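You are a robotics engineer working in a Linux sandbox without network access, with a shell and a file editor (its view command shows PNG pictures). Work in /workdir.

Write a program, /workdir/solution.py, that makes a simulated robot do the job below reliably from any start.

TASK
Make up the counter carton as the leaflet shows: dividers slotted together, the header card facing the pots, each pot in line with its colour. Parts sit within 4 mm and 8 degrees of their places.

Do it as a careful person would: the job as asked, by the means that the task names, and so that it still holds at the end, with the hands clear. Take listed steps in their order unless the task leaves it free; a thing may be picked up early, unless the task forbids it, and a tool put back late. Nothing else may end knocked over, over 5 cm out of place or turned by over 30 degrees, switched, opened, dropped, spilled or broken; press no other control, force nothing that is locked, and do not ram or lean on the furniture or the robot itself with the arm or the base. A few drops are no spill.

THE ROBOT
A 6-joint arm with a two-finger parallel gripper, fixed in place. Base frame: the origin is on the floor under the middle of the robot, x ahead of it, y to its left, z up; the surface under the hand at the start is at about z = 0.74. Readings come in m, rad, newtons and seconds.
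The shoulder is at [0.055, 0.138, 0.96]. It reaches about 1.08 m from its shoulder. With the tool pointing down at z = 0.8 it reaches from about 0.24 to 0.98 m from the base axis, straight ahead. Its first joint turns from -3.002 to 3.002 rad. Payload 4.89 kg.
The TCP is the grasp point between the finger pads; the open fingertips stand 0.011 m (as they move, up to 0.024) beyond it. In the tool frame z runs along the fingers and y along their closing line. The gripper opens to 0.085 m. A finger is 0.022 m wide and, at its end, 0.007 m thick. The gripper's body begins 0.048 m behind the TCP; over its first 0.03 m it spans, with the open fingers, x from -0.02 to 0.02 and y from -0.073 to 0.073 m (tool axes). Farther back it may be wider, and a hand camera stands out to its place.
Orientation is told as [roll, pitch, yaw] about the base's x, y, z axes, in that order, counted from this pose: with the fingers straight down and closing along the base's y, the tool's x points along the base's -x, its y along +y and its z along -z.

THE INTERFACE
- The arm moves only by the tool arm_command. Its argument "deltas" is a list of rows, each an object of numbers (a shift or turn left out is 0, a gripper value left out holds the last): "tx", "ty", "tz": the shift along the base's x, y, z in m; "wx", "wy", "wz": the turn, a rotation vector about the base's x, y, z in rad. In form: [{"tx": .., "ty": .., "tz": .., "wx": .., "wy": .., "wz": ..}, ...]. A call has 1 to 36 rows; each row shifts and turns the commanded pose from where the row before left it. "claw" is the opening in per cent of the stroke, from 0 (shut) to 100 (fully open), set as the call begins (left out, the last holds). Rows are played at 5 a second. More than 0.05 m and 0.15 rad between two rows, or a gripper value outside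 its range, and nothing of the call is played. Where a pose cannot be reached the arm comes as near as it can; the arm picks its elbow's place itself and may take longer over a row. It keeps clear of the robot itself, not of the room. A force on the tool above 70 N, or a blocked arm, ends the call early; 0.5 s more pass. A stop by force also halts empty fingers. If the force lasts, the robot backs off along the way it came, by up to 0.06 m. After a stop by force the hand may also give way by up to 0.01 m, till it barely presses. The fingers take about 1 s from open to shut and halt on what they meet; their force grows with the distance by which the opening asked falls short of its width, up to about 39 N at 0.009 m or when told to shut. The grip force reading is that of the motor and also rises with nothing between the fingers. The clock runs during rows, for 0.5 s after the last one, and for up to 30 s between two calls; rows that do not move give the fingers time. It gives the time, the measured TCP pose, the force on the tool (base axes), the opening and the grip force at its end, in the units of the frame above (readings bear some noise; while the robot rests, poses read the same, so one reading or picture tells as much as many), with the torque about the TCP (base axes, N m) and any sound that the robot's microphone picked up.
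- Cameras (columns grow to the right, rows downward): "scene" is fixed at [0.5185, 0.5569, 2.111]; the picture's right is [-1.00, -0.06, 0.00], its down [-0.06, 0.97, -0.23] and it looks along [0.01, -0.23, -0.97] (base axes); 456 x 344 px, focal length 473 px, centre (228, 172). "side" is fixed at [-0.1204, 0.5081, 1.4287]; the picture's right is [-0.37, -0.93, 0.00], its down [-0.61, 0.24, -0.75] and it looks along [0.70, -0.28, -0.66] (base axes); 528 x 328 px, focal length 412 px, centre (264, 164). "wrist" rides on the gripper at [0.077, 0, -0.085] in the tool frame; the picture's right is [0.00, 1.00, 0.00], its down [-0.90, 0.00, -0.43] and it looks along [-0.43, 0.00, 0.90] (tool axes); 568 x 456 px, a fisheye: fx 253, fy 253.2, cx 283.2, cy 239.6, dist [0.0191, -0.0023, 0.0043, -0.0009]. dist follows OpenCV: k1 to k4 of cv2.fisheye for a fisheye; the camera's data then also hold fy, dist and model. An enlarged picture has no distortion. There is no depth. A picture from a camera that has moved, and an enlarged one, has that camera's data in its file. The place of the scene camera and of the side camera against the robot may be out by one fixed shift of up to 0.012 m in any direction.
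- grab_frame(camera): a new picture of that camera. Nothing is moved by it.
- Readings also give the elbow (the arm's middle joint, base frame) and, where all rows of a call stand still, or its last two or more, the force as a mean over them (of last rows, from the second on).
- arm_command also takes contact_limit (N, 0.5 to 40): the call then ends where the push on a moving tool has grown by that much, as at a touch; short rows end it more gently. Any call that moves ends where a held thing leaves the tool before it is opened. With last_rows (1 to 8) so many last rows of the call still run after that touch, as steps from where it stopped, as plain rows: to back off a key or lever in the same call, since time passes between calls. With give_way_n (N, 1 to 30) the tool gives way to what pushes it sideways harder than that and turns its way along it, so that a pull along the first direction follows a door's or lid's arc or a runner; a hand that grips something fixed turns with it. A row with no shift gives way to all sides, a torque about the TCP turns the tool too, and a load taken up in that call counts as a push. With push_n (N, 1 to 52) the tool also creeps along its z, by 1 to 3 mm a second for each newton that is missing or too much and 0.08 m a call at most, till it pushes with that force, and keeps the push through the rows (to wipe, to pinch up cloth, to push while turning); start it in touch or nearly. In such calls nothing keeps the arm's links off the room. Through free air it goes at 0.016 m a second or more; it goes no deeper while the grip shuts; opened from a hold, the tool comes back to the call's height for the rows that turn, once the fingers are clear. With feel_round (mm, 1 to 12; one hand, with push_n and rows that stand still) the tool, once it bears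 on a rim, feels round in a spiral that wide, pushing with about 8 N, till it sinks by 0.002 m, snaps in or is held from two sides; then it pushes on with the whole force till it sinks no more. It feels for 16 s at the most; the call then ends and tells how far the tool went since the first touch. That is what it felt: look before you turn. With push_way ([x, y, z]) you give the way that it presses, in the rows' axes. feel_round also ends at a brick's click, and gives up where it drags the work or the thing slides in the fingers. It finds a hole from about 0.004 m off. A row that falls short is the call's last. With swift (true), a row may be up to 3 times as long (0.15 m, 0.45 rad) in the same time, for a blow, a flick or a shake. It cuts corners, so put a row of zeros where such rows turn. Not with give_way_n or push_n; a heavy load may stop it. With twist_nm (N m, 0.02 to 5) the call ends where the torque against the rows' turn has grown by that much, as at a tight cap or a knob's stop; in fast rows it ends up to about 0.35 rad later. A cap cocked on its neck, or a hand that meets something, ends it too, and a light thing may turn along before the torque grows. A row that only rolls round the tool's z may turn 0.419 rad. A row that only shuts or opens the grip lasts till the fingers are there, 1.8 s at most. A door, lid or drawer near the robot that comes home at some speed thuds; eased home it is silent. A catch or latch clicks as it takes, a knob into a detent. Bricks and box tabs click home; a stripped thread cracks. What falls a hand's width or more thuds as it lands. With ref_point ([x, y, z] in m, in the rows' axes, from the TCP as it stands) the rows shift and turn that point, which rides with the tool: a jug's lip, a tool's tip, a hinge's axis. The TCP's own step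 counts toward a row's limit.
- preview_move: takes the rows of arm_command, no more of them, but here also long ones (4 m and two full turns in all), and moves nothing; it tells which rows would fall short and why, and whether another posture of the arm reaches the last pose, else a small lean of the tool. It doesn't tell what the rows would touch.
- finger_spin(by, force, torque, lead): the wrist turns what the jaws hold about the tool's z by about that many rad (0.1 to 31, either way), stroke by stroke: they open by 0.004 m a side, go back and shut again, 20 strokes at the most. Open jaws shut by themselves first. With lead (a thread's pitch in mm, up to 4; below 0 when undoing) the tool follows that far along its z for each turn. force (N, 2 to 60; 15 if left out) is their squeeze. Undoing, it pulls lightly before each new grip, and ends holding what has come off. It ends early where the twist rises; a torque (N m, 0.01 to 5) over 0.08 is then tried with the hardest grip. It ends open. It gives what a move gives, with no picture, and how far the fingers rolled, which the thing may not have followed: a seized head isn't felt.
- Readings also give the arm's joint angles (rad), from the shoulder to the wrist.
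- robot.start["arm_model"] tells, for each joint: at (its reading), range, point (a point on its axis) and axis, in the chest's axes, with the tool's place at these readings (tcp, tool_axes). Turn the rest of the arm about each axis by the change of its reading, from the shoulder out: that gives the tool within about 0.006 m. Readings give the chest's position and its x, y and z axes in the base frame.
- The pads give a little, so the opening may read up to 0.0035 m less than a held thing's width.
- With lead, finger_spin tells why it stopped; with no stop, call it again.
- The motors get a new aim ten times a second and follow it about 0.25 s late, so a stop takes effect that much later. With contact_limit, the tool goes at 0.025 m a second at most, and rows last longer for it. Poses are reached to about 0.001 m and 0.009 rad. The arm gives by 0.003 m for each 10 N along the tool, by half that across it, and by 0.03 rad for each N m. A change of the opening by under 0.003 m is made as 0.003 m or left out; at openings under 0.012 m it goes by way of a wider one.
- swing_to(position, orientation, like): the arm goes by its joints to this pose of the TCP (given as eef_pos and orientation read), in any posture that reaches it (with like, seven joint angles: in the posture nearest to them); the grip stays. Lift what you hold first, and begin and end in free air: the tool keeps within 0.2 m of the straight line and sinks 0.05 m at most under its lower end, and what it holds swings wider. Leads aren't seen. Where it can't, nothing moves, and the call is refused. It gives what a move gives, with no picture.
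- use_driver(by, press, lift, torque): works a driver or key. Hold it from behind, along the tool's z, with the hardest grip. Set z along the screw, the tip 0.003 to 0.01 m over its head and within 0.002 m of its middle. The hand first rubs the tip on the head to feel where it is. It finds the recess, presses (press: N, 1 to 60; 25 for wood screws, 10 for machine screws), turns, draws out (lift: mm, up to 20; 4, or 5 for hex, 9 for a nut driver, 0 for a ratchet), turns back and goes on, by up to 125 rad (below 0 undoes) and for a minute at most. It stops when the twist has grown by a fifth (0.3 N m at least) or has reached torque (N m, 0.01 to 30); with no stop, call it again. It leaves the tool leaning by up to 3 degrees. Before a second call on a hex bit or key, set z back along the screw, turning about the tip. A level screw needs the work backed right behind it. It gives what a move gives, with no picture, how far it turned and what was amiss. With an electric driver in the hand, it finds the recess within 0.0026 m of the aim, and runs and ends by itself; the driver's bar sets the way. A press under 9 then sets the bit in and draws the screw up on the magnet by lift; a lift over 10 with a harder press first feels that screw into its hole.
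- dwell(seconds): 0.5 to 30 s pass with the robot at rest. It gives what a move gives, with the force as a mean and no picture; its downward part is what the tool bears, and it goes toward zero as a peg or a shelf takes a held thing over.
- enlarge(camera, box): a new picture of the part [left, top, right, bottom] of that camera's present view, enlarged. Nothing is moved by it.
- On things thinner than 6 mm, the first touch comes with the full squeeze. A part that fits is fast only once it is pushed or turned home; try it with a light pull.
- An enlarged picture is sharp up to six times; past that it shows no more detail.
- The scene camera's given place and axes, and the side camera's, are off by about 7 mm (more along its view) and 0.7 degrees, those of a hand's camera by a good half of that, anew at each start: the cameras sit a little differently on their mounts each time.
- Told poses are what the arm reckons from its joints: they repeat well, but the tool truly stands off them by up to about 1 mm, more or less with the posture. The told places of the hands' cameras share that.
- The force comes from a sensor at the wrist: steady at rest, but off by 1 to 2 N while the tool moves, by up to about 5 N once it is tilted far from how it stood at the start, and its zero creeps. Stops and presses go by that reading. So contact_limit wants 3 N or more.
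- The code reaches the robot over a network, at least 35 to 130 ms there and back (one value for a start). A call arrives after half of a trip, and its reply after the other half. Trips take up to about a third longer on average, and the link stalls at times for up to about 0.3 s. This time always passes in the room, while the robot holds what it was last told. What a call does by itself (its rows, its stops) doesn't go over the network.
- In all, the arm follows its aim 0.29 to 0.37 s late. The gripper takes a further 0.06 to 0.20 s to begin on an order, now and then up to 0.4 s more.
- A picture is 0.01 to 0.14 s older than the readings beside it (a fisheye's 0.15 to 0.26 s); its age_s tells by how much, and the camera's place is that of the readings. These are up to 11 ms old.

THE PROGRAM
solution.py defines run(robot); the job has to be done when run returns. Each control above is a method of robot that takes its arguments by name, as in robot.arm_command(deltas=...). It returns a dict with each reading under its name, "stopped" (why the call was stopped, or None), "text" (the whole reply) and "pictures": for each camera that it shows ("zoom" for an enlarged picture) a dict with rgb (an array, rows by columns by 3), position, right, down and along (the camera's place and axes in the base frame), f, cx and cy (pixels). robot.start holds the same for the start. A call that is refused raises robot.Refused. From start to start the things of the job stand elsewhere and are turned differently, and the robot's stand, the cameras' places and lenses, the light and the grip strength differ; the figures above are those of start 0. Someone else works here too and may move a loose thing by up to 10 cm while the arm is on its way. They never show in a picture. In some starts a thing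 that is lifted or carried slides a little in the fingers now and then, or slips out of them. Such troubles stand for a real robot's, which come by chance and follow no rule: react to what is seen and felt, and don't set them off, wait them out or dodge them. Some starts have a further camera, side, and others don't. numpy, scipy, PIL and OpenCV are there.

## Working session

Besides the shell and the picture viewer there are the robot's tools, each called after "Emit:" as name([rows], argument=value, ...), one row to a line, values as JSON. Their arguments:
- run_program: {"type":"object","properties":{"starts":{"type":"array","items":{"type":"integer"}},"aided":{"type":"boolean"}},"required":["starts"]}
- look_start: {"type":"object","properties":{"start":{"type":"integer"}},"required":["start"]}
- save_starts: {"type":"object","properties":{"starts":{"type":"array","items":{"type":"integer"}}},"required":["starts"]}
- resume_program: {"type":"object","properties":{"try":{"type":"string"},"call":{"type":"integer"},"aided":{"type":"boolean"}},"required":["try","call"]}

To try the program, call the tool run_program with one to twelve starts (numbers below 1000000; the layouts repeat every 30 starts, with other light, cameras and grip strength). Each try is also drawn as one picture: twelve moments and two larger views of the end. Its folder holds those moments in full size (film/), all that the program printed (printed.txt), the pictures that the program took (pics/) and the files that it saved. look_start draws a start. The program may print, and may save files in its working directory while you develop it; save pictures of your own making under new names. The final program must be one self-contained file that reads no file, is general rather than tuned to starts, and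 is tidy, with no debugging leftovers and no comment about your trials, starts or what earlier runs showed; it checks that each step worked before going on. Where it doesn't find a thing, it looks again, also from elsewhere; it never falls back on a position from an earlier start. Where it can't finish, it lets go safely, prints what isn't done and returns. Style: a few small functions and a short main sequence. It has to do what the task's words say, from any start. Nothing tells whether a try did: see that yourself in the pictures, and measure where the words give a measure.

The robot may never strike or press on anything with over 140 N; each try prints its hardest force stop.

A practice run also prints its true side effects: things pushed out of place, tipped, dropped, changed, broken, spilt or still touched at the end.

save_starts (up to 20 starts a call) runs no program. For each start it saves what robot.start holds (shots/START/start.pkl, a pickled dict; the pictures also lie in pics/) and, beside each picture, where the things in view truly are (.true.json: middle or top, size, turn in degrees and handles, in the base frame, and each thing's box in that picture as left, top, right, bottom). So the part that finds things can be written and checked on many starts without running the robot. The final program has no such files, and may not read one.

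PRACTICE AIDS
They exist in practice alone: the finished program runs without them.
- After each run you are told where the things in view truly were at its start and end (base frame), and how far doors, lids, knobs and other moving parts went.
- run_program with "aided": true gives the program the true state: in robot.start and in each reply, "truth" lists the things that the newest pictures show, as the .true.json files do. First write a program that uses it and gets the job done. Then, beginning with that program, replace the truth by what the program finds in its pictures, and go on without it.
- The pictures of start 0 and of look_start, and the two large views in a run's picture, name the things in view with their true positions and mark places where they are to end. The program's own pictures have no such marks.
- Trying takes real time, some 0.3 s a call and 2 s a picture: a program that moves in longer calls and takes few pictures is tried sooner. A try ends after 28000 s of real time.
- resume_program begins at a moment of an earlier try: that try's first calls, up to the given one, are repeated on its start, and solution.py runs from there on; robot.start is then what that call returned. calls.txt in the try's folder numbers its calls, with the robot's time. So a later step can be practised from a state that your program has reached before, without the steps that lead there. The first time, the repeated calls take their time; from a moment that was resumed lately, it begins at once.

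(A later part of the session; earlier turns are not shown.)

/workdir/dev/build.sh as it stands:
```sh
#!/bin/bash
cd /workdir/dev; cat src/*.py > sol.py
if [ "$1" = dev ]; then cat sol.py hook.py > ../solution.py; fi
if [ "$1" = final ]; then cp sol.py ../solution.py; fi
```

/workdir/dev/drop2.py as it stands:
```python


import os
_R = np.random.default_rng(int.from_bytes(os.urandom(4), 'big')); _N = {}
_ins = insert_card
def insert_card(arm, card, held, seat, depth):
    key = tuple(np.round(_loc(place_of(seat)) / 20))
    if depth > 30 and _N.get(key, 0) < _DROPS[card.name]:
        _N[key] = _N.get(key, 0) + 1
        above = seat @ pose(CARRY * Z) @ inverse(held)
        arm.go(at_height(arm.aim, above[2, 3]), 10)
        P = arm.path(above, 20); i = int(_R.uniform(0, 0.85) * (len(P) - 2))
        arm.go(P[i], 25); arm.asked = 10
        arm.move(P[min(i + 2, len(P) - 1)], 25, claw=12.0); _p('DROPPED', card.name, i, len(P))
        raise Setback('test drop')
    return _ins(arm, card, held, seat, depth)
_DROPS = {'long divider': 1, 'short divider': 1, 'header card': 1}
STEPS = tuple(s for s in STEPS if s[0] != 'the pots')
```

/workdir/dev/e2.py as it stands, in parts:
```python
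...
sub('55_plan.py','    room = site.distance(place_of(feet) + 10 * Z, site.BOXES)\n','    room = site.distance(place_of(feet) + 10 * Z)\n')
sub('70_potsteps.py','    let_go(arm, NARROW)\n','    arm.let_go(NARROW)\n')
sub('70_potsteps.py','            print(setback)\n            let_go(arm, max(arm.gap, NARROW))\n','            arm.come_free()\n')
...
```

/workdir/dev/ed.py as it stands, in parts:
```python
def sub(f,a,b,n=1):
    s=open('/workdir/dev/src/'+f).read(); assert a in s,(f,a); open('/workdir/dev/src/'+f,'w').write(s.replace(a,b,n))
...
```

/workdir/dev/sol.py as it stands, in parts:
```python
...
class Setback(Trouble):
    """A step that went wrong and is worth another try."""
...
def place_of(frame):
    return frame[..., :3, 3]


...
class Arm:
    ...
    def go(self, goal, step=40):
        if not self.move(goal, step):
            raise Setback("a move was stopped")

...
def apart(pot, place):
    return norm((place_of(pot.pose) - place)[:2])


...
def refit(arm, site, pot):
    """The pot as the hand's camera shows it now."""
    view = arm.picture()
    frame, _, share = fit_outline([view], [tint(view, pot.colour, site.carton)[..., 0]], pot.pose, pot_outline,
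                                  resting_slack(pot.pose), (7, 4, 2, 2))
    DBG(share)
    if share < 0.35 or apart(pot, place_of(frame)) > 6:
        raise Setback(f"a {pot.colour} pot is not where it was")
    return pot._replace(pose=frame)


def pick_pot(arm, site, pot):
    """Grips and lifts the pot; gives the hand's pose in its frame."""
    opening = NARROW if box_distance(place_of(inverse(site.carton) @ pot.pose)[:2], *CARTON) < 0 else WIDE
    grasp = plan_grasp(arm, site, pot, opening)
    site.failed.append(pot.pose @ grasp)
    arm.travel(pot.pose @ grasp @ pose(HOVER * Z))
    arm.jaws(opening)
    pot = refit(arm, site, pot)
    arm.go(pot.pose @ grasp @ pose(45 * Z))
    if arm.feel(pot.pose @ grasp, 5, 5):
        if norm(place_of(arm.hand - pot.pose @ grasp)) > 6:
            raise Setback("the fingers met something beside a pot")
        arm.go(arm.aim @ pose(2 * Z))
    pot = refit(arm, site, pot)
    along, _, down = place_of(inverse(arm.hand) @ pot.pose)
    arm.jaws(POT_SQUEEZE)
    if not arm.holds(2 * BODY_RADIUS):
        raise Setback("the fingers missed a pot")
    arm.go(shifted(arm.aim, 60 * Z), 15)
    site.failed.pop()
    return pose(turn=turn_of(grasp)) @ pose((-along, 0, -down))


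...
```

```bash
cd /workdir/dev && cat src/62_fallen.py; cat rep.py rec.py ed.py
```

```text
# ---------------------------------------------------------------- finding a fallen card

def straight_edges(view, known):
    """The picture's straight edges, longest first, and a map of their directions as doubled-angle phasors.

    The known lines in space are left out of the map.
    """
    layers = np.clip(16 * np.sqrt(view.rgb), 0, 255).astype(np.uint8)
    found = [cv2.createLineSegmentDetector(0, 0.8, 0.6, 0.8).detect(layers[..., k].copy())[0] for k in (0, 2)]
    segments = np.concatenate([np.zeros((0, 1, 4))] + [part for part in found if part is not None]).reshape(-1, 2, 2)
    runs = (segments[:, 1] - segments[:, 0]) @ (1, 1j)
    order = np.argsort(abs(runs))[np.sum(abs(runs) < 10):]
    strokes = list(zip(segments[order], (runs / abs(runs))[order] ** 2)) + [(line, 0j) for line in view.project(known)]
    phasors = np.zeros(view.rgb.shape[:2] + (2,), np.float32)
    for ends, phasor in strokes:
        cv2.line(phasors, *(16 * ends).astype(int).tolist(), (phasor.real, phasor.imag), 5 if phasor else 11, shift=4)
    return segments[order[::-1]], cv2.GaussianBlur(phasors, (0, 0), 1.5)


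def edge_support(view, phasors, points, tangents):
    """For points of straight edges in space: near 1 where the picture has an edge that runs the same way."""
    pixels = view.project(points)
    runs = unit(view.project(points + tangents) - pixels) @ (1, -1j)
    return ramp((sample(phasors, pixels) @ (1, 1j) * runs ** 2).real, 0.2, 1) * view.shows(pixels)


def edges_in_space(views, edges):
    """Frames whose x axes lie on the long edges that several views agree on."""
    heights = TABLE_Z + np.mgrid[0:150:3, 0:150:3].reshape(2, -1).T
    frames, merits = [], []
    for view, (segments, _) in zip(views, edges):
        for ends in segments[:40]:
            rays = np.array([view.ray(end) for end in ends])
            start, end = place_of(view.camera) + (heights - view.camera[2, 3]).T[..., None] * (rays / rays[:, 2:])[:, None]
            points, tangents = np.linspace(start, end, 5), unit(end - start)
            support = np.mean([edge_support(other, phasors, points, tangents)
                               for other, (_, phasors) in zip(views, edges) if other is not view], (0, 1))
            best = np.argmax(support * (abs(norm(end - start, axis=1) - 100) < 70))
            frames.append(pose(points[2, best], swing(X, tangents[best])))
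            merits.append(support[best])
    return np.array(frames)[np.array(merits) > 0.45]


def card_border(card):
    """A card's two long edges and its two ends."""
    x, low = card.length / 2, -card.height
    lines = [((8 - x, 0, z), (x - 8, 0, z)) for z in (0, low)] + [((end, 0, -6), (end, 0, low + 6)) for end in (-x, x)]
    return np.concatenate([edge(*line, Y, 6) for line in lines])


def face_scores(view, frames, card, facing):
    """How well the colour fits the faces of cards at these poses, and how well slots or labels lie where they should."""
    face = [(x * card.length, 0, z * card.height) for x in (-0.42, -0.3, 0, 0.3, 0.42) for z in (-0.2, -0.8)]
    marks = np.concatenate([np.linspace(*card.mark, 3) * (side, 1, 1) for side in (-1, 1)])
    points = np.concatenate([face, marks, -card.height * Z - marks])
    rgb = np.log(sample(view.rgb, view.project(apply(frames, points))) + 8)
    odd = norm(rgb - np.median(rgb[:, :10], 1, keepdims=True), axis=-1)
    colour = np.mean((ramp(odd, 0.7, 0.3) * ramp(abs(rgb @ (1, 0, -1) - np.log(card.warmth)), 0.35, 0.2))[:, :10], 1)
    if card is HEADER:
        colour = np.where(facing < 0, print_shows(view, frames), colour)
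    return colour, np.mean(ramp(odd[:, 10:16], 0.1, 0.4) - ramp(odd[:, 16:], 0.1, 0.4), 1)


def card_scores(views, edges, frames, card):
    """How well cards at these poses explain the views: about 1 for a true card."""
    border, sums, weights = card_border(card), 0, 0.01
    tangents = apply(frames, border[:, 1]) - place_of(frames)[:, None]
    for view, (_, phasors) in zip(views, edges):
        facing = np.sum(unit(place_of(view.camera) - place_of(frames)) * axis_of(frames, 1), 1)
        faces = frames @ pose(np.outer(np.sign(facing), CARD_THICK / 2 * Y))
        support = edge_support(view, phasors, apply(faces, border[:, 0]), tangents).reshape(len(frames), 4, -1).mean(2)
        weight = ramp(abs(facing), 0.1, 0.5)
        sums, weights = sums + weight * [*support.T, *face_scores(view, faces, card, facing)], weights + weight
    *sides, colour, marks = sums / weights
    return (np.sqrt(sides).mean(0) ** 2 + 0.3 * marks) * (0.1 + 0.9 * colour)


def match_card(views, site, card, last):
    """The likeliest pose of a loose card, however it lies, and its score. Of equals it takes the one turned like last."""
    walls = [((-82, y, z), (82, y, z)) for y, z in ((-70, WALL_TOP), (70, WALL_TOP), (77, BACK_TOP))]
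    walls += [((x, -70, WALL_TOP), (x, 70, WALL_TOP)) for x in (-82, 82)]
    tops = [apply(frame, np.outer((-0.5, 0.5), kind.length * X)) for frame, kind in site.cards]
    edges = [straight_edges(view, [*apply(site.carton, walls), *tops]) for view in views]
    middle = pose(-card.height / 2 * Z)

    def best_of(frames):
        able = apply(frames, card_border(card)[:, 0])[..., 2].min(1) > TABLE_Z - 4
        for other, kind in site.cards:
            local = inverse(other @ pose(-kind.height / 2 * Z)) @ frames @ middle
            able &= (norm(place_of(local) * (0.3, 1, 0.5), axis=1) > 7) | (abs(local[:, 1, 1]) < 0.95)
        scores = np.zeros(len(frames))
        if able.any():
            alike = axis_of(frames[able], 0) @ axis_of(last, 0) + frames[able, 2, 2]
            scores[able] = card_scores(views, edges, frames[able], card) + 0.03 * alike
        return scores.max(), frames[scores.argmax()]

    rolls = pose(turn=np.outer(np.arange(0, 2 * np.pi, 6 / card.height), X))
    guesses = (rolls[:, None] @ pose(np.outer(np.arange(-45, 46, 5), X))).reshape(-1, 4, 4)
    found = [(0, last)] + [best_of(line @ guesses) for line in edges_in_space(views, edges)]
    for spread in (3, 2, 2, 1, 1, 0.5, 0.5):
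        jolts = pose(*RANDOM.normal(0, spread, (2, 150, 3)) / [[(1, 1, 1)], [(card.height / 2, 80, 80)]])
        jolts[:4] = pose(turn=np.pi * np.eye(4, 3))
        found = sorted(found, key=lambda pair: -pair[0])[:12]
        found = [best_of(frame @ middle @ jolts @ inverse(middle)) for _, frame in found]
    return max(found, key=lambda pair: pair[0])


def find_fallen(arm, site, card, last):
    """Looks all round the place where the hand last had the card, then round places beside it."""
    arm.jaws(STROKE)
    found = []
    for offset in ((0, 0), (-90, 0), (60, -70), (0, 90)):
        x, y = np.clip(place_of(inverse(site.carton) @ last)[:2] + offset, (-420, -200), (150, 80))
        target = site.carton @ pose((x, y, 30), 90 * DEG * Z)
        leans = 36 * DEG * axis_of(pose(turn=15 * DEG * Z) @ spins(60), 0)
        eyes = target @ pose(turn=leans) @ pose(370 * Z, 13 * DEG * Y)
        views = [arm.look(eye, place_of(target), 165) for eye in eyes]
        found.append(match_card(views, site, card, last))
        score, frame = max(found, key=lambda pair: pair[0])
        DBG(*found[-1])
        if score > 0.8 - 0.07 * len(found):
            return frame
    raise Trouble(f"the {card.name} fell and was not found again")


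# ---------------------------------------------------------------- picking up a fallen card

def card_side(card, side):
    """A frame in the middle of one of a card's edges with z outward, and the card's width and height from there.

    Side 0 is the top edge, 1 and -1 are the ends, 2 is the bottom edge.
    """
    wide, tall = (card.height, card.length) if side % 2 else (card.length, card.height)
    return pose(-card.height / 2 * Z, side * 90 * DEG * Y) @ pose(tall / 2 * Z), wide, tall


def edge_grip(along, depth, slant):
    """The hand's pose in the frame of a card's side, with the fingertips that deep on its faces."""
    return pose(along * X - depth * Z, slant * DEG * Y) @ pose(SHUT_TIP * Z)


def plan_pinch(arm, site, frame, card):
    """The best way to take a loose card by its faces, or None.

    The jaws may be skewed against a card that lies low: one finger then goes under its edge and tips it up.
    """
    plans = []
    for turned, side in product(frame @ spins(180), (0, 1, -1, 2)):
        rim, wide, _ = card_side(card, side)
        options = product(np.linspace(-1, 1, 11) * (wide / 2 - 5), (5, 9, 14), (-40, -20, 0, 20, 40), range(-42, 43, 6))
        along, depth, slant, skew = np.array(list(options), float).T[..., None]
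        grips = edge_grip(along, depth, slant)
        hands = turned @ rim @ pose(turn=skew * DEG * X) @ pose(-np.clip(skew / 3, -10, 10) * Y) @ grips
        costs = hand_costs(arm, site, hands, SCOOP) + 3 * abs(side)
        costs += (abs(along) / 40 + 40 / depth + abs(slant) / 20 + abs(skew) / 4)[:, 0]
        best = costs.argmin()
        plans.append(Pinch(costs[best], hands[best], axis_of(turned @ rim), side, grips[best]))
    return min((plan for plan in plans if np.isfinite(plan.cost)), key=lambda plan: plan.cost, default=None)


def nudge_card(arm, site, frame, card):
    """Slides a card that lies too flat toward the board's front, until part of it hangs over; gives its new pose."""
    rims = frame @ np.array([card_side(card, side)[0] for side in range(4)])
    ways = -unit(axis_of(rims) * (1, 1, 0))
    tips = pose(place_of(rims) - 15 * ways, np.outer(np.arctan2(-ways[:, 0], ways[:, 1]), Z))
    options = [spin @ edge_grip(aside, 0, slant) for spin in spins(180) for aside in (-9, 0, 9) for slant in (-15, 0, 15)]
    hands, ways = (tips[:, None] @ options).reshape(-1, 4, 4), np.repeat(ways, len(options), 0)
    costs = (hand_costs(arm, site, shifted(hands, 5 * Z), 0) + 4 * ways @ axis_of(site.carton, 1)
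             + np.add.outer(RANDOM.uniform(0, 4, 4), abs(place_of(np.array(options))[:, 0]) / 9).ravel())
    if np.isinf(costs.min()):
        raise Setback(f"the hand can't get at the {card.name}")
    hand, way = hands[costs.argmin()], ways[costs.argmin()]
    route = apply(inverse(site.carton), place_of(rims).mean(0) + np.outer(range(300), way))
    push = way * max(np.sum(box_distance(route[:, :2], *BOARD) < -15), 20)
    site.failed.append(hand)
    arm.jaws(0)
    arm.travel(shifted(hand, HOVER * Z))
    if arm.feel(shifted(hand, -6 * Z), 4, 3):
        arm.go(shifted(arm.aim, Z))
    start = arm.hand
    arm.feel(shifted(arm.aim, push), 6, 5)
    arm.go(shifted(arm.aim, -4 * way))
    return shifted(frame, place_of(arm.hand - start))


def scoop_card(arm, plan):
    """Comes at the card's edge in the card's own plane, pinches it and lifts it."""
    arm.jaws(SCOOP)
    near = shifted(plan.hand, 14 * plan.outward)
    arm.travel(near @ pose(40 * Z), HIGH_Z)
    arm.feel(near, 5, 4)
    if arm.feel(plan.hand, 5, 3) and norm(place_of(arm.hand - plan.hand)) > 6:
        raise Setback("the fingers met something beside a card")
    arm.jaws(0)
    arm.go(shifted(arm.aim, 100 * Z), 8)
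    pinch(arm)


def right_card(arm, site, card, side, grip):
    """Stands the held card on the board and slides the loosened fingers round it, edge by edge, to its top."""
    height = TABLE_Z + 110 + (card.length if side else card.height)
    spots = site.carton @ pose([(x, y, 0) for y in (-165, 90) for x in range(-280, 300, 20)])
    room = np.minimum(site.distance(apply(spots, [(x, 0, 40) for x in range(-120, 121, 20)])).min(1), 70)
    for slant in (-45, 0, 45) if side else [0]:
        room *= arm.can_travel(at_height(spots @ edge_grip(slant, 0, slant), height))
    spot = spots[room.argmax()]
    while True:
        rim, wide, tall = card_side(card, side)
        top, step = spot @ pose(tall * Z), -np.sign(side)
        arm.travel(shifted(top @ grip, 20 * Z), height)
        arm.feel(shifted(top @ grip, -6 * Z), 3, 2)
        arm.jaws(12)
        grip = edge_grip(step * (wide / 2 - 12), 12 if step else SHUT_TIP - CARD_GRIP, 45 * step)
        arm.go(shifted(arm.aim, -6 * Z))
        arm.go(top @ grip, 8)
        pinch(arm)
        if not step:
            return inverse(grip)
        side += step
        grip = inverse(card_side(card, side)[0]) @ rim @ grip


def recover_card(arm, site, card, slot, last):
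    """Gets a card that was lost near last back into its slot in the rack; gives its pose there."""
    x = place_of(inverse(site.carton) @ slot)[0]
    for _ in range(10):
        racked = find_card(arm, site.carton, card, (x - 6, x + 6))
        if racked is not None:
            return racked
        if not site.pots:
            survey(arm, site)
        last = find_fallen(arm, site, card, last)
        plan = plan_pinch(arm, site, last, card)
        try:
            if plan is None:
                last = nudge_card(arm, site, last, card)
                continue
            site.failed.append(plan.hand)
            scoop_card(arm, plan)
            held = right_card(arm, site, card, plan.side, plan.grip)
            insert_card(arm, card, held, slot, RACK_DEPTH)
            arm.let_go(14)
        except Setback as setback:
            DBG(str(setback))
            arm.come_free()
        last = last if plan is None else arm.hand @ pose(-70 * Z)
    raise Trouble(f"the {card.name} fell and could not be stood up again")


# ---------------------------------------------------------------- packing cards

def take_stock(arm, site, card):
    """Finds the next such card in the rack; gives its pose and its slot."""
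    racked = find_card(arm, site.carton, card)
    if racked is None:
        raise Trouble(f"no {card.name} stands in the rack")
    site.forget_card(racked)
    return racked, rack_slot(site.carton, racked, card)


def pack_card(arm, site, card, x, y):
    """Takes a card from the rack to its seat in the carton."""
    yaw = 90 * DEG * (card is SHORT)
    site.carton = measure_carton(arm, site.carton, yaw)
    racked, slot = take_stock(arm, site, card)
    for _ in range(6):
        seat = site.carton @ pose((x, y, FLOOR + card.height), yaw * Z)
        try:
            held = grip_card(arm, site.carton, racked)
            if not insert_card(arm, card, held, seat, WALL_TOP - FLOOR):
                insert_card(arm, card, held, slot @ pose(turn=turn_of(held)), RACK_DEPTH)
            arm.let_go(14)
        except Setback as setback:
            DBG(str(setback))
            arm.come_free()
        last = arm.hand
        if card_seated(arm, card, seat):
            site.cards.append((seat, card))
            return
        racked = recover_card(arm, site, card, slot, last)
        site.carton = measure_carton(arm, site.carton, yaw)
    raise Trouble(f"the {card.name} would not go into its place")


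def slide_header(arm, site):
    """Draws the header half out of the rack, where it would be in the hand's way."""
    racked, slot = take_stock(arm, site, HEADER)
    aside = slot @ pose((80 - place_of(inverse(site.carton) @ slot)[1]) * X)
    try:
        grip_card(arm, site.carton, racked)
        arm.go(slot @ pose((CARD_GRIP + 2) * Z))
        arm.feel(aside @ pose((CARD_GRIP + 2) * Z), 10, 5)
    except Setback as setback:
        DBG(str(setback))
    arm.come_free()
    site.cards.append((recover_card(arm, site, HEADER, aside, aside), HEADER))
    return norm(place_of(site.cards[-1][0] - aside)) < 12


import sys,re,glob,numpy as np
for r in sys.argv[1:]:
    T=open(r+'/log.txt').read().split('\n'); print('==',r,T[-2],'picks',sum('> pick_pot' in l for l in T))
    tries=[];ins=False;cur=''
    for l in T:
        if '> insert_card' in l: tries.append(0); ins=True
        elif 'insert_card' in l: ins=False
        elif ins and 'contact_limit' in l: tries[-1]+=1
        if l.startswith(' > '): cur=l[3:60]
        if 'left the' in l or l.startswith(' ! ') or 'heard' in l or 'seated (False' in l or 'seated False' in l or ('stopped in' in l and 'contact_limit' not in l): print('   ',cur,'|',re.sub(r' F \[.*?\]','',l.strip())[:130])
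    print('    probes',tries)
import sys,re
for r in sys.argv[1:]:
    T=open(r+'/log.txt').read().split('\n'); print('==',r,T[-2]); out=''
    for i,l in enumerate(T):
        s=l.strip()
        if 'DROPPED' in s: out+='\n'+s+' |'
        elif s.startswith('FOUND'): out+='\n     '+re.sub(r'\s+',' ',s[s.index('['):]).replace('.0','')+' sc'+[x for x in T[:i] if 'dbg' in x][-1].strip()[5:9]+' '+[x for x in T[:i] if ' pic' in x][-1].split()[0]
        elif s.startswith('< plan_pinch'): m=re.match(r'< plan_pinch \((\S+), <.*?>, \[.*?\], (-?\d), <\[(.*?)\] \[(.*?)\]',s); out+=' plan:'+(f'c{m[1]} side{m[2]} slant{m[4].split()[1]}' if m else 'none')
        elif s.startswith('< nudge'): out+=' nudged'
        elif s.startswith('< scoop'): out+=' scooped'
        elif s.startswith('< right'): out+=' righted'
        elif s.startswith('< insert'): out+=' ins:'+s.split()[2][0]
        elif s.startswith('< card_seated'): out+=' seat:'+s.split()[2][0]
        elif s.startswith('< find_card') and l.startswith('    '): out+=' rack:'+('N' if 'None' in s else 'Y')
        elif s.startswith('!') and 'test drop' not in s: out+=' '+s.replace('Setback','')[:60]
        elif 'out of reach' in s: out+=' UNREACH'
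        elif 'left the' in s: out+=' SLIP'
    print(out)
def sub(f,a,b,n=1):
    s=open('/workdir/dev/src/'+f).read(); assert a in s,(f,a); open('/workdir/dev/src/'+f,'w').write(s.replace(a,b,n))
def cut(f,a,b,new):
    s=open('/workdir/dev/src/'+f).read(); i=s.index(a); j=s.index(b,i+1) if b else len(s); open('/workdir/dev/src/'+f,'w').write(s[:i]+new+s[j:])
```

```bash
cd /workdir/dev && ./build.sh dev && python -c "import ast;ast.parse(open('../solution.py').read())" && echo ok; nproc
```

```text
ok
2
```

Emit:
run_program(starts=[37,56,41,26], aided=true)

```text
start 37: the program ran to its end; ended at 1034 s after 603 calls; force stops 0; side effects: none; picture: runs/024_start37/film.png
truly, at the start (base frame, m): long divider middle [0.534, 0.513, 0.768], turned -135.0 degrees; short divider middle [0.569, 0.477, 0.768], turned -135.0 degrees; long divider middle [0.463, 0.583, 0.768], turned -135.0 degrees; short divider middle [0.499, 0.548, 0.768], turned -135.0 degrees; red bolt pot middle [0.643, 0.285, 0.779], turned -141.0 degrees; red bolt pot middle [0.81, -0.001, 0.779], turned -71.0 degrees; red bolt pot middle [0.998, 0.329, 0.759], turned -46.0 degrees; blue nut pot middle [0.556, 0.254, 0.779], turned -10.0 degrees; blue nut pot middle [0.822, 0.249, 0.779], turned -29.0 degrees; blue nut pot middle [0.721, 0.152, 0.779], turned -7.0 degrees; yellow washer pot middle [0.991, 0.148, 0.779], turned -153.0 degrees; yellow washer pot middle [0.749, 0.062, 0.779], turned 88.0 degrees; yellow washer pot middle [0.896, 0.076, 0.779], turned 163.0 degrees; header card middle [0.426, 0.621, 0.811], turned 45.0 degrees; carton kit board middle [0.661, 0.357, 0.754], turned -45.0 degrees
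truly, at the end (base frame, m): long divider middle [0.71, 0.406, 0.772], turned 135.0 degrees; short divider middle [0.712, 0.37, 0.772], turned -135.0 degrees; long divider middle [0.676, 0.372, 0.772], turned 135.0 degrees; short divider middle [0.673, 0.408, 0.772], turned -135.0 degrees; red bolt pot middle [0.687, 0.461, 0.783], turned -147.0 degrees; red bolt pot middle [0.621, 0.395, 0.783], turned 7.0 degrees; red bolt pot middle [0.654, 0.429, 0.783], turned 97.0 degrees; blue nut pot middle [0.693, 0.39, 0.783], turned -4.0 degrees; blue nut pot middle [0.726, 0.422, 0.783], turned -67.0 degrees; blue nut pot middle [0.659, 0.356, 0.783], turned 71.0 degrees; yellow washer pot middle [0.699, 0.317, 0.783], turned -161.0 degrees; yellow washer pot middle [0.765, 0.384, 0.783], turned 100.0 degrees; yellow washer pot middle [0.733, 0.351, 0.783], turned 175.0 degrees; header card middle [0.746, 0.442, 0.815], turned -45.0 degrees; counter carton middle [0.696, 0.392, 0.774], turned -45.0 degrees; carton kit board middle [0.661, 0.357, 0.754], turned -45.0 degrees
The carton is made up.

start 56: the program ran to its end; ended at 1326 s after 785 calls; force stops 0; side effects: none; picture: runs/024_start56/film.png
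truly, at the start (base frame, m): long divider middle [0.569, 0.407, 0.768], turned -135.0 degrees; short divider middle [0.605, 0.371, 0.768], turned -135.0 degrees; long divider middle [0.499, 0.477, 0.768], turned -135.0 degrees; short divider middle [0.534, 0.442, 0.768], turned -135.0 degrees; red bolt pot middle [0.871, 0.076, 0.779], turned -168.0 degrees; red bolt pot middle [1.034, 0.122, 0.779], turned -159.0 degrees; red bolt pot middle [0.644, 0.128, 0.779], turned 90.0 degrees; blue nut pot middle [0.899, -0.017, 0.779], turned -61.0 degrees; blue nut pot middle [0.795, 0.156, 0.779], turned -81.0 degrees; blue nut pot middle [0.977, -0.094, 0.758], turned -132.0 degrees; yellow washer pot middle [1.097, 0.025, 0.758], turned -132.0 degrees; yellow washer pot middle [0.924, 0.251, 0.779], turned -161.0 degrees; yellow washer pot middle [0.803, -0.019, 0.779], turned 153.0 degrees; header card middle [0.461, 0.515, 0.811], turned 45.0 degrees
truly, at the end (base frame, m): long divider middle [0.746, 0.3, 0.772], turned 135.0 degrees; short divider middle [0.748, 0.264, 0.772], turned -135.0 degrees; long divider middle [0.712, 0.267, 0.772], turned 135.0 degrees; short divider middle [0.71, 0.303, 0.772], turned -135.0 degrees; red bolt pot middle [0.691, 0.323, 0.783], turned -105.0 degrees; red bolt pot middle [0.658, 0.289, 0.783], turned -136.0 degrees; red bolt pot middle [0.723, 0.356, 0.783], turned 114.0 degrees; blue nut pot middle [0.729, 0.284, 0.783], turned 23.0 degrees; blue nut pot middle [0.762, 0.316, 0.783], turned -114.0 degrees; blue nut pot middle [0.696, 0.25, 0.783], turned -142.0 degrees; yellow washer pot middle [0.735, 0.211, 0.783], turned -114.0 degrees; yellow washer pot middle [0.802, 0.278, 0.783], turned -164.0 degrees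; yellow washer pot middle [0.768, 0.244, 0.783], turned 180.0 degrees; header card middle [0.78, 0.335, 0.815], turned -45.0 degrees; counter carton middle [0.731, 0.286, 0.774], turned -45.0 degrees; carton kit board middle [0.697, 0.251, 0.754], turned -45.0 degrees
The carton is made up.

start 41: the program ran to its end; ended at 1002 s after 585 calls; force stops 0; side effects: none; picture: runs/024_start41/film.png
truly, at the start (base frame, m): long divider middle [0.569, 0.336, 0.768], turned -135.0 degrees; short divider middle [0.605, 0.301, 0.768], turned -135.0 degrees; long divider middle [0.499, 0.407, 0.768], turned -135.0 degrees; short divider middle [0.534, 0.371, 0.768], turned -135.0 degrees; red bolt pot middle [0.939, -0.197, 0.758], turned 45.0 degrees; red bolt pot middle [0.794, -0.129, 0.779], turned 24.0 degrees; red bolt pot middle [0.718, -0.057, 0.779], turned 151.0 degrees; blue nut pot middle [0.928, -0.068, 0.779], turned 122.0 degrees; blue nut pot middle [1.042, -0.001, 0.779], turned -171.0 degrees; blue nut pot middle [0.692, 0.011, 0.779], turned 78.0 degrees; yellow washer pot middle [0.834, 0.07, 0.779], turned -57.0 degrees; yellow washer pot middle [0.603, 0.146, 0.779], turned 97.0 degrees; yellow washer pot middle [1.033, 0.152, 0.759], turned 125.0 degrees; header card middle [0.461, 0.444, 0.811], turned 45.0 degrees
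truly, at the end (base frame, m): long divider middle [0.745, 0.228, 0.772], turned 135.0 degrees; short divider middle [0.747, 0.193, 0.772], turned -135.0 degrees; long divider middle [0.712, 0.195, 0.772], turned 135.0 degrees; short divider middle [0.709, 0.231, 0.772], turned -135.0 degrees; red bolt pot middle [0.657, 0.217, 0.783], turned 64.0 degrees; red bolt pot middle [0.691, 0.251, 0.783], turned 62.0 degrees; red bolt pot middle [0.724, 0.284, 0.783], turned -163.0 degrees; blue nut pot middle [0.728, 0.211, 0.783], turned 41.0 degrees; blue nut pot middle [0.696, 0.179, 0.783], turned -148.0 degrees; blue nut pot middle [0.762, 0.245, 0.783], turned 45.0 degrees; yellow washer pot middle [0.801, 0.206, 0.783], turned -45.0 degrees; yellow washer pot middle [0.767, 0.173, 0.783], turned 115.0 degrees; yellow washer pot middle [0.735, 0.14, 0.783], turned 106.0 degrees; header card middle [0.781, 0.265, 0.815], turned -45.0 degrees; counter carton middle [0.731, 0.215, 0.774], turned -45.0 degrees; carton kit board middle [0.697, 0.18, 0.754], turned -45.0 degrees
The carton is made up.

start 26: the program ran to its end; ended at 1101 s after 634 calls; force stops 0; side effects: none; picture: runs/024_start26/film.png
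truly, at the start (base frame, m): long divider middle [0.569, 0.407, 0.768], turned -135.0 degrees; short divider middle [0.605, 0.371, 0.768], turned -135.0 degrees; long divider middle [0.499, 0.477, 0.768], turned -135.0 degrees; short divider middle [0.534, 0.442, 0.768], turned -135.0 degrees; red bolt pot middle [0.871, 0.076, 0.779], turned -168.0 degrees; red bolt pot middle [1.034, 0.122, 0.779], turned -159.0 degrees; red bolt pot middle [0.644, 0.128, 0.779], turned 90.0 degrees; blue nut pot middle [0.899, -0.017, 0.779], turned -61.0 degrees; blue nut pot middle [0.795, 0.156, 0.779], turned -81.0 degrees; blue nut pot middle [0.977, -0.094, 0.758], turned -132.0 degrees; yellow washer pot middle [1.097, 0.025, 0.758], turned -132.0 degrees; yellow washer pot middle [0.924, 0.251, 0.779], turned -161.0 degrees; yellow washer pot middle [0.803, -0.019, 0.779], turned 153.0 degrees; header card middle [0.461, 0.515, 0.811], turned 45.0 degrees
truly, at the end (base frame, m): long divider middle [0.746, 0.3, 0.772], turned 135.0 degrees; short divider middle [0.748, 0.264, 0.772], turned -135.0 degrees; long divider middle [0.712, 0.267, 0.772], turned 135.0 degrees; short divider middle [0.709, 0.303, 0.772], turned -135.0 degrees; red bolt pot middle [0.69, 0.323, 0.783], turned -141.0 degrees; red bolt pot middle [0.657, 0.289, 0.783], turned -93.0 degrees; red bolt pot middle [0.723, 0.356, 0.783], turned 111.0 degrees; blue nut pot middle [0.73, 0.284, 0.783], turned 74.0 degrees; blue nut pot middle [0.762, 0.317, 0.783], turned -12.0 degrees; blue nut pot middle [0.696, 0.251, 0.783], turned -170.0 degrees; yellow washer pot middle [0.735, 0.212, 0.783], turned 76.0 degrees; yellow washer pot middle [0.802, 0.278, 0.783], turned -82.0 degrees; yellow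 washer pot middle [0.769, 0.244, 0.783], turned 171.0 degrees; header card middle [0.781, 0.336, 0.815], turned -45.0 degrees; counter carton middle [0.731, 0.286, 0.774], turned -45.0 degrees; carton kit board middle [0.697, 0.251, 0.754], turned -45.0 degrees
The carton is made up.
```

View /workdir/runs/024_start56/film.png

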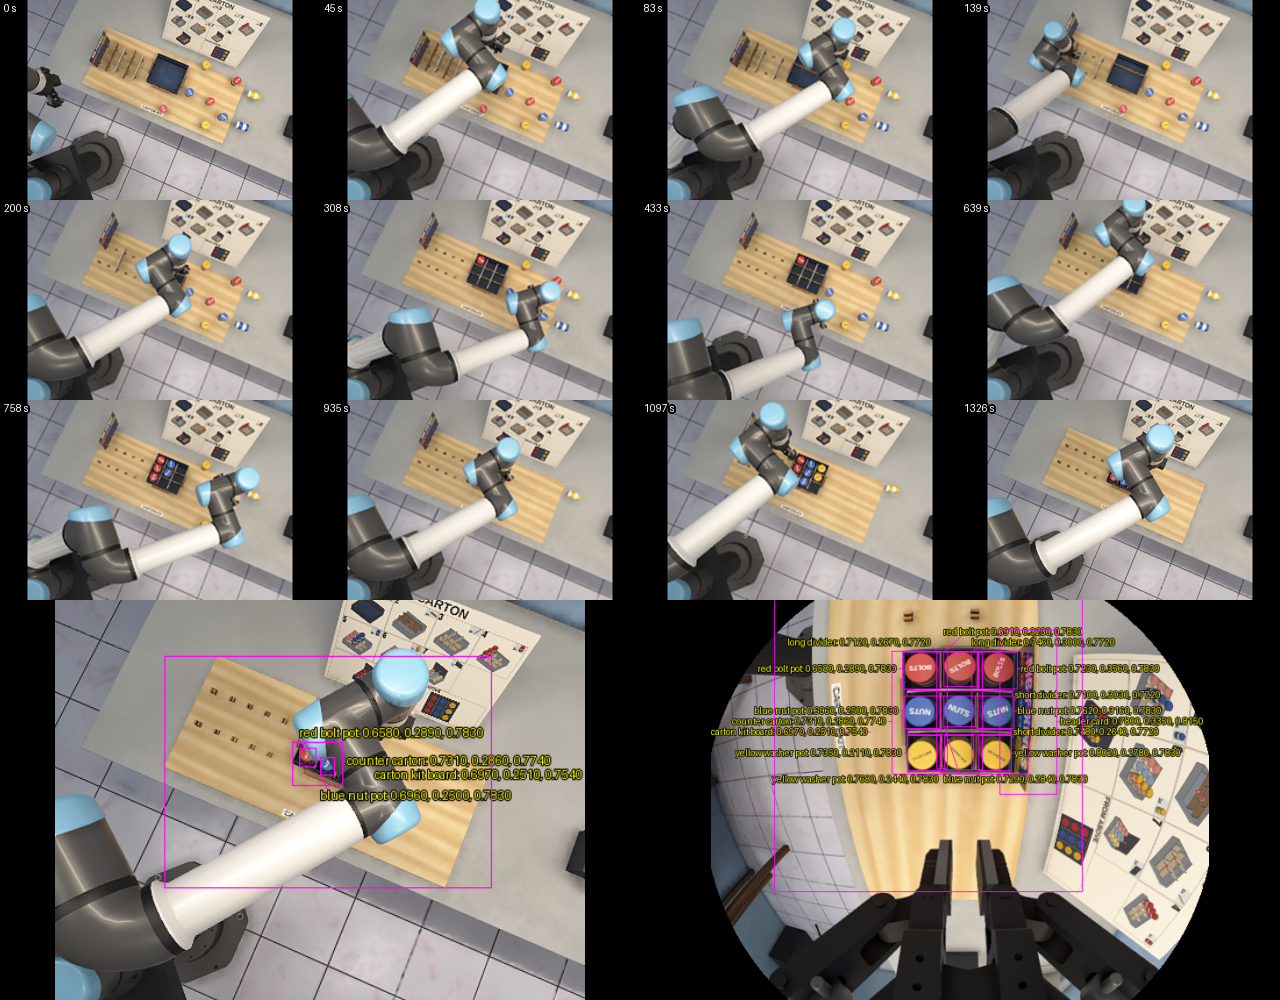

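```bash
cd /workdir && python dev/rep.py runs/024_* && ls runs/024_start56 && grep -h -A1 "pic.* wrist" runs/024_*/log.txt | grep -c dbg; for r in runs/024_*; do grep -A3 "> refit" $r/log.txt | grep dbg | sed 's/.*(\(.*\))/\1/' | tr '\n' ' '; echo; done
```

```text
== runs/024_start26 clock 1101.5 picks 19
    move_pot (blue[332.4 -90.5  30.6] tilt0 s0.81 err[-0.  1. | ! move_pot Setback('a blue pot is not where it was')
    move_pot (blue[275.6   4.5  19.6] tilt90 s0.72 err[ 0. -1 | #363 {} [293.2 -24.1  92.4] gap 0.0296 stopped in row 7: the held thing left the tool; the commande
    move_pot (blue[275.6   4.5  19.6] tilt90 s0.72 err[ 0. -1 | ! move_pot Setback('a move was stopped')
    move_pot (blue[ 124.4 -170.7   30.6] tilt0 s0.87 err[ 1.  | ! move_pot Setback('a blue pot is not where it was')
    move_pot (yellow[441.8  77.8  10.6] tilt90 s0.77 err[-1.  | ! move_pot Setback('a yellow pot is not where it was')
    probes [1, 2, 1, 1, 1]
== runs/024_start37 clock 1034.4 picks 17
    move_pot (red[258.7 173.1   9.9] tilt90 s0.85 err[ 1. -0. | ! move_pot Setback('a red pot is not where it was')
    move_pot (blue[191.6  -8.8  29.9] tilt0 s0.83 err[ 1. -1. | ! move_pot Setback('a blue pot is not where it was')
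    move_pot (blue[191.8  -8.8  29.9] tilt0 s0.82 err[ 2. -1. | ! move_pot Setback('a blue pot is not where it was')
    move_pot (blue[191.   -9.2  29.9] tilt0 s0.86 err[ 1. -1. | ! move_pot Setback('a blue pot is not where it was')
    move_pot (blue[191.2  -9.   29.9] tilt0 s0.85 err[ 1. -1. | ! move_pot Setback('a blue pot is not where it was')
    probes [1, 1, 1, 1, 1]
== runs/024_start41 clock 1001.5 picks 16
    move_pot (blue[ 117.2 -168.3   29.9] tilt0 s0.88 err[ 1.  | ! move_pot Setback('a blue pot is not where it was')
    move_pot (yellow[ 301.8 -170.6   29.9] tilt0 s0.91 err[ 1 | #525 {} [137.6 -88.7 161.3] gap 0.03 stopped in row 5: the held thing left the tool; the commande ['heard: thud']
    move_pot (yellow[ 301.8 -170.6   29.9] tilt0 s0.91 err[ 1 | ! move_pot Setback('a move was stopped')
    probes [1, 1, 1, 1, 1]
== runs/024_start56 clock 1326.4 picks 26
    move_pot (red[247.  -45.1  30. ] tilt0 s0.87 err[-0.  0.  | #200 {} [ 34.7 -12.  161.9] gap 0.03 stopped in row 6: the held thing left the tool; the commande
    move_pot (red[247.  -45.1  30. ] tilt0 s0.87 err[-0.  0.  | ! move_pot Setback('a move was stopped')
    move_pot (blue[135.4 -42.7  30. ] tilt0 s0.82 err[-1. -0. | ! move_pot Setback('a blue pot is not where it was')
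    move_pot (blue[135.8 -42.6  30. ] tilt0 s0.82 err[-1. -0. | ! move_pot Setback('a blue pot is not where it was')
    move_pot (blue[331.9 -90.8  30. ] tilt0 s0.83 err[-1.  0. | ! move_pot Setback('a blue pot is not where it was')
    move_pot (blue[274.7   5.9  30. ] tilt0 s0.86 err[-1.  0. | ! move_pot Setback('a blue pot is not where it was')
    move_pot (yellow[441.6  78.5  10. ] tilt90 s0.66 err[-1.  | ! move_pot Setback('a yellow pot is not where it was')
    move_pot (yellow[441.5  78.3  10. ] tilt90 s0.67 err[-2.  | #611 {} [416.5  73.1  83. ] gap 0.0295 stopped in row 7: the held thing left the tool; the commande
    move_pot (yellow[441.5  78.3  10. ] tilt90 s0.67 err[-2.  | ! move_pot Setback('a move was stopped')
    move_pot (yellow[427.8  92.9  10. ] tilt90 s0.68 err[-0.  | ! move_pot Setback('a yellow pot is not where it was')
    move_pot (yellow[427.2  92.7  10. ] tilt90 s0.66 err[-1.  | #652 {} [401.7  86.6  83.3] gap 0.0305 stopped in row 6: the held thing left the tool; the commande
    move_pot (yellow[427.2  92.7  10. ] tilt90 s0.66 err[-1.  | ! move_pot Setback('a move was stopped')
    move_pot (yellow[421.9 105.9  10. ] tilt90 s0.69 err[-1.  | ! move_pot Setback('a yellow pot is not where it was')
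    move_pot (yellow[421.1 105.5  10. ] tilt90 s0.64 err[-1.  | #698 {} [ 298.4 -161.5  161.8] gap 0.03 stopped in row 21: the held thing left the tool; the command ['heard: thud']
    move_pot (yellow[421.1 105.5  10. ] tilt90 s0.64 err[-1.  | ! move_pot Setback('a move was stopped')
    probes [1, 1, 1, 1, 1]
calls.txt
film
film.png
log.pkl
log.txt
pics
printed.txt
solution.py
155
1.00 0.43 1.00 0.60 0.66 0.41 1.00 0.51 0.92 0.35 0.92 0.30 0.92 0.48 0.82 0.61 0.44 0.73 0.75 0.58 1.00 0.30 0.88 0.35 0.68 0.54 1.00 0.57 0.61 0.04 0.83 0.41 0.53 0.49 1.00 0.71 1.00 0.60 
1.00 0.66 0.64 0.08 0.65 0.74 1.00 0.66 1.00 0.39 1.00 0.48 1.00 0.30 0.96 0.34 0.59 0.27 0.96 0.24 1.00 0.44 0.65 0.40 1.00 0.37 1.00 0.62 1.00 0.54 0.70 0.54 1.00 0.56 
0.59 0.38 0.61 0.41 0.67 0.60 0.57 0.74 0.65 0.56 0.59 0.34 0.54 0.38 0.59 0.46 0.73 0.73 0.65 0.45 0.70 0.61 0.76 0.60 0.67 0.40 0.51 0.69 0.70 0.61 0.72 0.60 
0.61 0.45 0.65 0.50 0.78 0.60 0.65 0.68 0.57 0.49 0.67 0.46 0.63 0.52 0.57 0.33 0.46 0.28 0.57 0.41 0.59 0.27 0.50 0.40 0.92 0.53 0.43 0.71 0.59 0.24 0.57 0.35 0.57 0.45 0.65 0.55 0.58 0.08 0.53 0.60 0.12 0.60 0.65 0.47 0.08 0.56 0.68 0.54 0.62 0.70 0.48 
```

```bash
cd /workdir && grep -n -B22 -A3 "#611 \|#652 " runs/024_start56/log.txt | cut -c1-230 | grep -v pic; echo; grep -n -B22 -A3 "#363 " runs/024_start26/log.txt | cut -c1-230 | grep -v pic
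```

```text
800-     = red[-54.6  49.3  34. ] tilt0 s0.84 err[1. 1. 0.] t0
801-     = blue[  0.5 -46.5  34. ] tilt0 s0.86 err[1. 0. 0.] t0
802-     = blue[ 0.4 47.6 34. ] tilt0 s0.78 err[0. 0. 0.] t0
803-     = blue[ 0.4  1.3 34. ] tilt0 s0.78 err[ 1. -0.  0.] t0
804-     = yellow[55.2 48.8 34. ] tilt0 s0.86 err[-0.  0.  0.] t0
805-     = yellow[54.3  1.8 34. ] tilt0 s0.83 err[-1.  1.  0.] t0
806-     = yellow[441.5  78.3  10. ] tilt90 s0.67 err[-2. -0.  1.] t90
807- > move_pot (yellow[441.5  78.3  10. ] tilt90 s0.67 err[-2. -0.  1.] t90, <[ 55.  -46.6  34. ] [ 0.   0.  -0.1]>) #602
809-     > plan_grasp (yellow[441.5  78.3  10. ] tilt90 s0.67 err[-2. -0.  1.] t90, 54.00) #602
810-     < plan_grasp <[-13.4  -3.6 -26. ] [148.4  19.5 -85.7]> 0.2s
811-     #605 {'claw': 63.5} [387.5  55.3  73.6] F [-1.2, 0.7, 0.1] gap 0.0545 None 
812-     > refit (yellow[441.5  78.3  10. ] tilt90 s0.67 err[-2. -0.  1.] t90) #605
814-       dbg (0.53)
815-     < refit yellow[442.5  78.4  10. ] tilt90 s0.67 err[-1. -0.  1.] t90 0.1s
816-     #608 {'contact_limit': 5} [416.7  73.   23.5] F [-1.5, 0.1, 1.5] gap 0.0545 None 
817-     > refit (yellow[442.5  78.4  10. ] tilt90 s0.67 err[-1. -0.  1.] t90) #608
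819-       dbg (0.60)
820-     < refit yellow[442.4  78.6  10. ] tilt90 s0.67 err[-1.  0.  1.] t90 0.1s
821-     #610 {'claw': 35.3} [416.7  73.   23.6] F [-0.5, 0.3, 0.8] gap 0.0377 None 
822:     #611 {} [416.5  73.1  83. ] F [-0.9, 0.5, 0.2] gap 0.0295 stopped in row 7: the held thing left the tool; the commande 
824- ! move_pot Setback('a move was stopped')
825- #612 {'claw': 42.9} [416.5  73.1  83.2] F [-0.8, 0.6, 0.3] gap 0.0365 None 
--
865-     = red[-54.7   2.4  34. ] tilt0 s0.83 err[0. 0. 0.] t0
866-     = blue[  0.8 -46.7  34. ] tilt0 s0.83 err[1. 0. 0.] t0
867-     = blue[ 0.7 47.6 34. ] tilt0 s0.77 err[0. 0. 0.] t0
868-     = blue[ 0.6  1.  34. ] tilt0 s0.77 err[ 1. -0.  0.] t0
869-     = yellow[54.3  1.7 34. ] tilt0 s0.84 err[-1.  1.  0.] t0
870-     = yellow[54.2 49.3 34. ] tilt0 s0.86 err[-1.  1.  0.] t0
871-     = yellow[427.2  92.7  10. ] tilt90 s0.66 err[-1.  1.  0.] t90
872- > move_pot (yellow[427.2  92.7  10. ] tilt90 s0.66 err[-1.  1.  0.] t90, <[ 55.  -46.6  34. ] [ 0.   0.  -0.1]>) #643
874-     > plan_grasp (yellow[427.2  92.7  10. ] tilt90 s0.66 err[-1.  1.  0.] t90, 54.00) #643
875-     < plan_grasp <[-12.9  -2.3 -27.2] [155.1  13.6 -80.7]> 0.4s
876-     #646 {'claw': 63.5} [368.3  70.9  71.7] F [-1.6, 1.2, 0.9] gap 0.0545 None 
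877-     > refit (yellow[427.2  92.7  10. ] tilt90 s0.66 err[-1.  1.  0.] t90) #646
879-       dbg (0.60)
880-     < refit yellow[428.2  92.9  10. ] tilt90 s0.66 err[-0.  1.  0.] t90 0.1s
881-     #649 {'contact_limit': 5} [401.4  86.4  23. ] F [-0.8, 1.8, 1.6] gap 0.0545 None 
882-     > refit (yellow[428.2  92.9  10. ] tilt90 s0.66 err[-0.  1.  0.] t90) #649
884-       dbg (0.65)
885-     < refit yellow[428.   92.7  10. ] tilt90 s0.66 err[-0.  1.  0.] t90 0.0s
886-     #651 {'claw': 35.3} [401.4  86.4  23.1] F [-1.2, 2.0, 1.6] gap 0.0377 None 
887:     #652 {} [401.7  86.6  83.3] F [-1.1, 1.3, 1.0] gap 0.0305 stopped in row 6: the held thing left the tool; the commande 
889- ! move_pot Setback('a move was stopped')
890- #653 {'claw': 44.1} [401.7  86.6  83. ] F [-1.3, 0.8, 0.7] gap 0.0372 None 

427- > inspect ([926.92  92.17 768.58]) #344
428-   #345 {'claw': 100.0} [283.1  -5.6  81.9] F [0.6, -0.8, -0.8] gap 0.0848 None 
432- < inspect None 0.6s
433-     = blue[275.6   4.5  19.6] tilt90 s0.72 err[ 0. -1.  1.] t90
434- > move_pot (blue[275.6   4.5  19.6] tilt90 s0.72 err[ 0. -1.  1.] t90, <[  0.3 -46.5  34.6] [0. 0. 0.]>) #354
436-     > plan_grasp (blue[275.6   4.5  19.6] tilt90 s0.72 err[ 0. -1.  1.] t90, 54.00) #354
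437-     < plan_grasp <[-12.3   0.   33.3] [  0. -50.   0.]> 0.5s
438-     #357 {'claw': 63.5} [312.2 -57.2  78.7] F [-1.8, 2.7, -1.4] gap 0.0547 None 
439-     > refit (blue[275.6   4.5  19.6] tilt90 s0.72 err[ 0. -1.  1.] t90) #357
441-       dbg (0.44)
442-     < refit blue[276.5   4.6  19.6] tilt90 s0.72 err[ 1. -1.  1.] t90 0.1s
443-     #360 {'contact_limit': 5} [293.3 -23.9  32.2] F [-1.8, 2.2, -1.2] gap 0.0547 None 
444-     > refit (blue[276.5   4.6  19.6] tilt90 s0.72 err[ 1. -1.  1.] t90) #360
446-       dbg (0.73)
447-     < refit blue[276.5   4.5  19.6] tilt90 s0.72 err[ 1. -1.  1.] t90 0.1s
448-     #362 {'claw': 35.3} [293.4 -23.9  32.3] F [-1.5, 2.2, -1.4] gap 0.0371 None 
449:     #363 {} [293.2 -24.1  92.4] F [-1.9, 2.4, -1.9] gap 0.0296 stopped in row 7: the held thing left the tool; the commande 
451- ! move_pot Setback('a move was stopped')
452- #364 {'claw': 43.1} [293.2 -24.1  92.5] F [-1.7, 2.3, -1.9] gap 0.0368 None 
```

```bash
cd /workdir/dev && cat > e5.py <<'E'
from ed import *
f='70_potsteps.py'
sub(f,'"""The pot as the hand\'s camera shows it now."""','"""The pot as the hand\'s camera shows it now, or None."""')
sub(f,'''    if share < 0.35 or apart(pot, place_of(frame)) > 6:
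        raise Setback(f"a {pot.colour} pot is not where it was")
    return pot._replace(pose=frame)
''','''    return pot._replace(pose=frame) if share > 0.3 and apart(pot, place_of(frame)) < 6 else None
''')
sub(f,'''    pot = refit(arm, site, pot)
    arm.go(''','''    pot = refit(arm, site, pot)
    if pot is None:
        raise Setback("a pot is not where it was")
    arm.go(''')
sub(f,'''    pot = refit(arm, site, pot)
    along''','''    pot = refit(arm, site, pot) or pot
    along''')
E
python e5.py && ./build.sh && cat sol.py drop2.py hook.py > ../solution.py && python -c "import ast;ast.parse(open('../solution.py').read())" && echo ok
```

```text
ok
```

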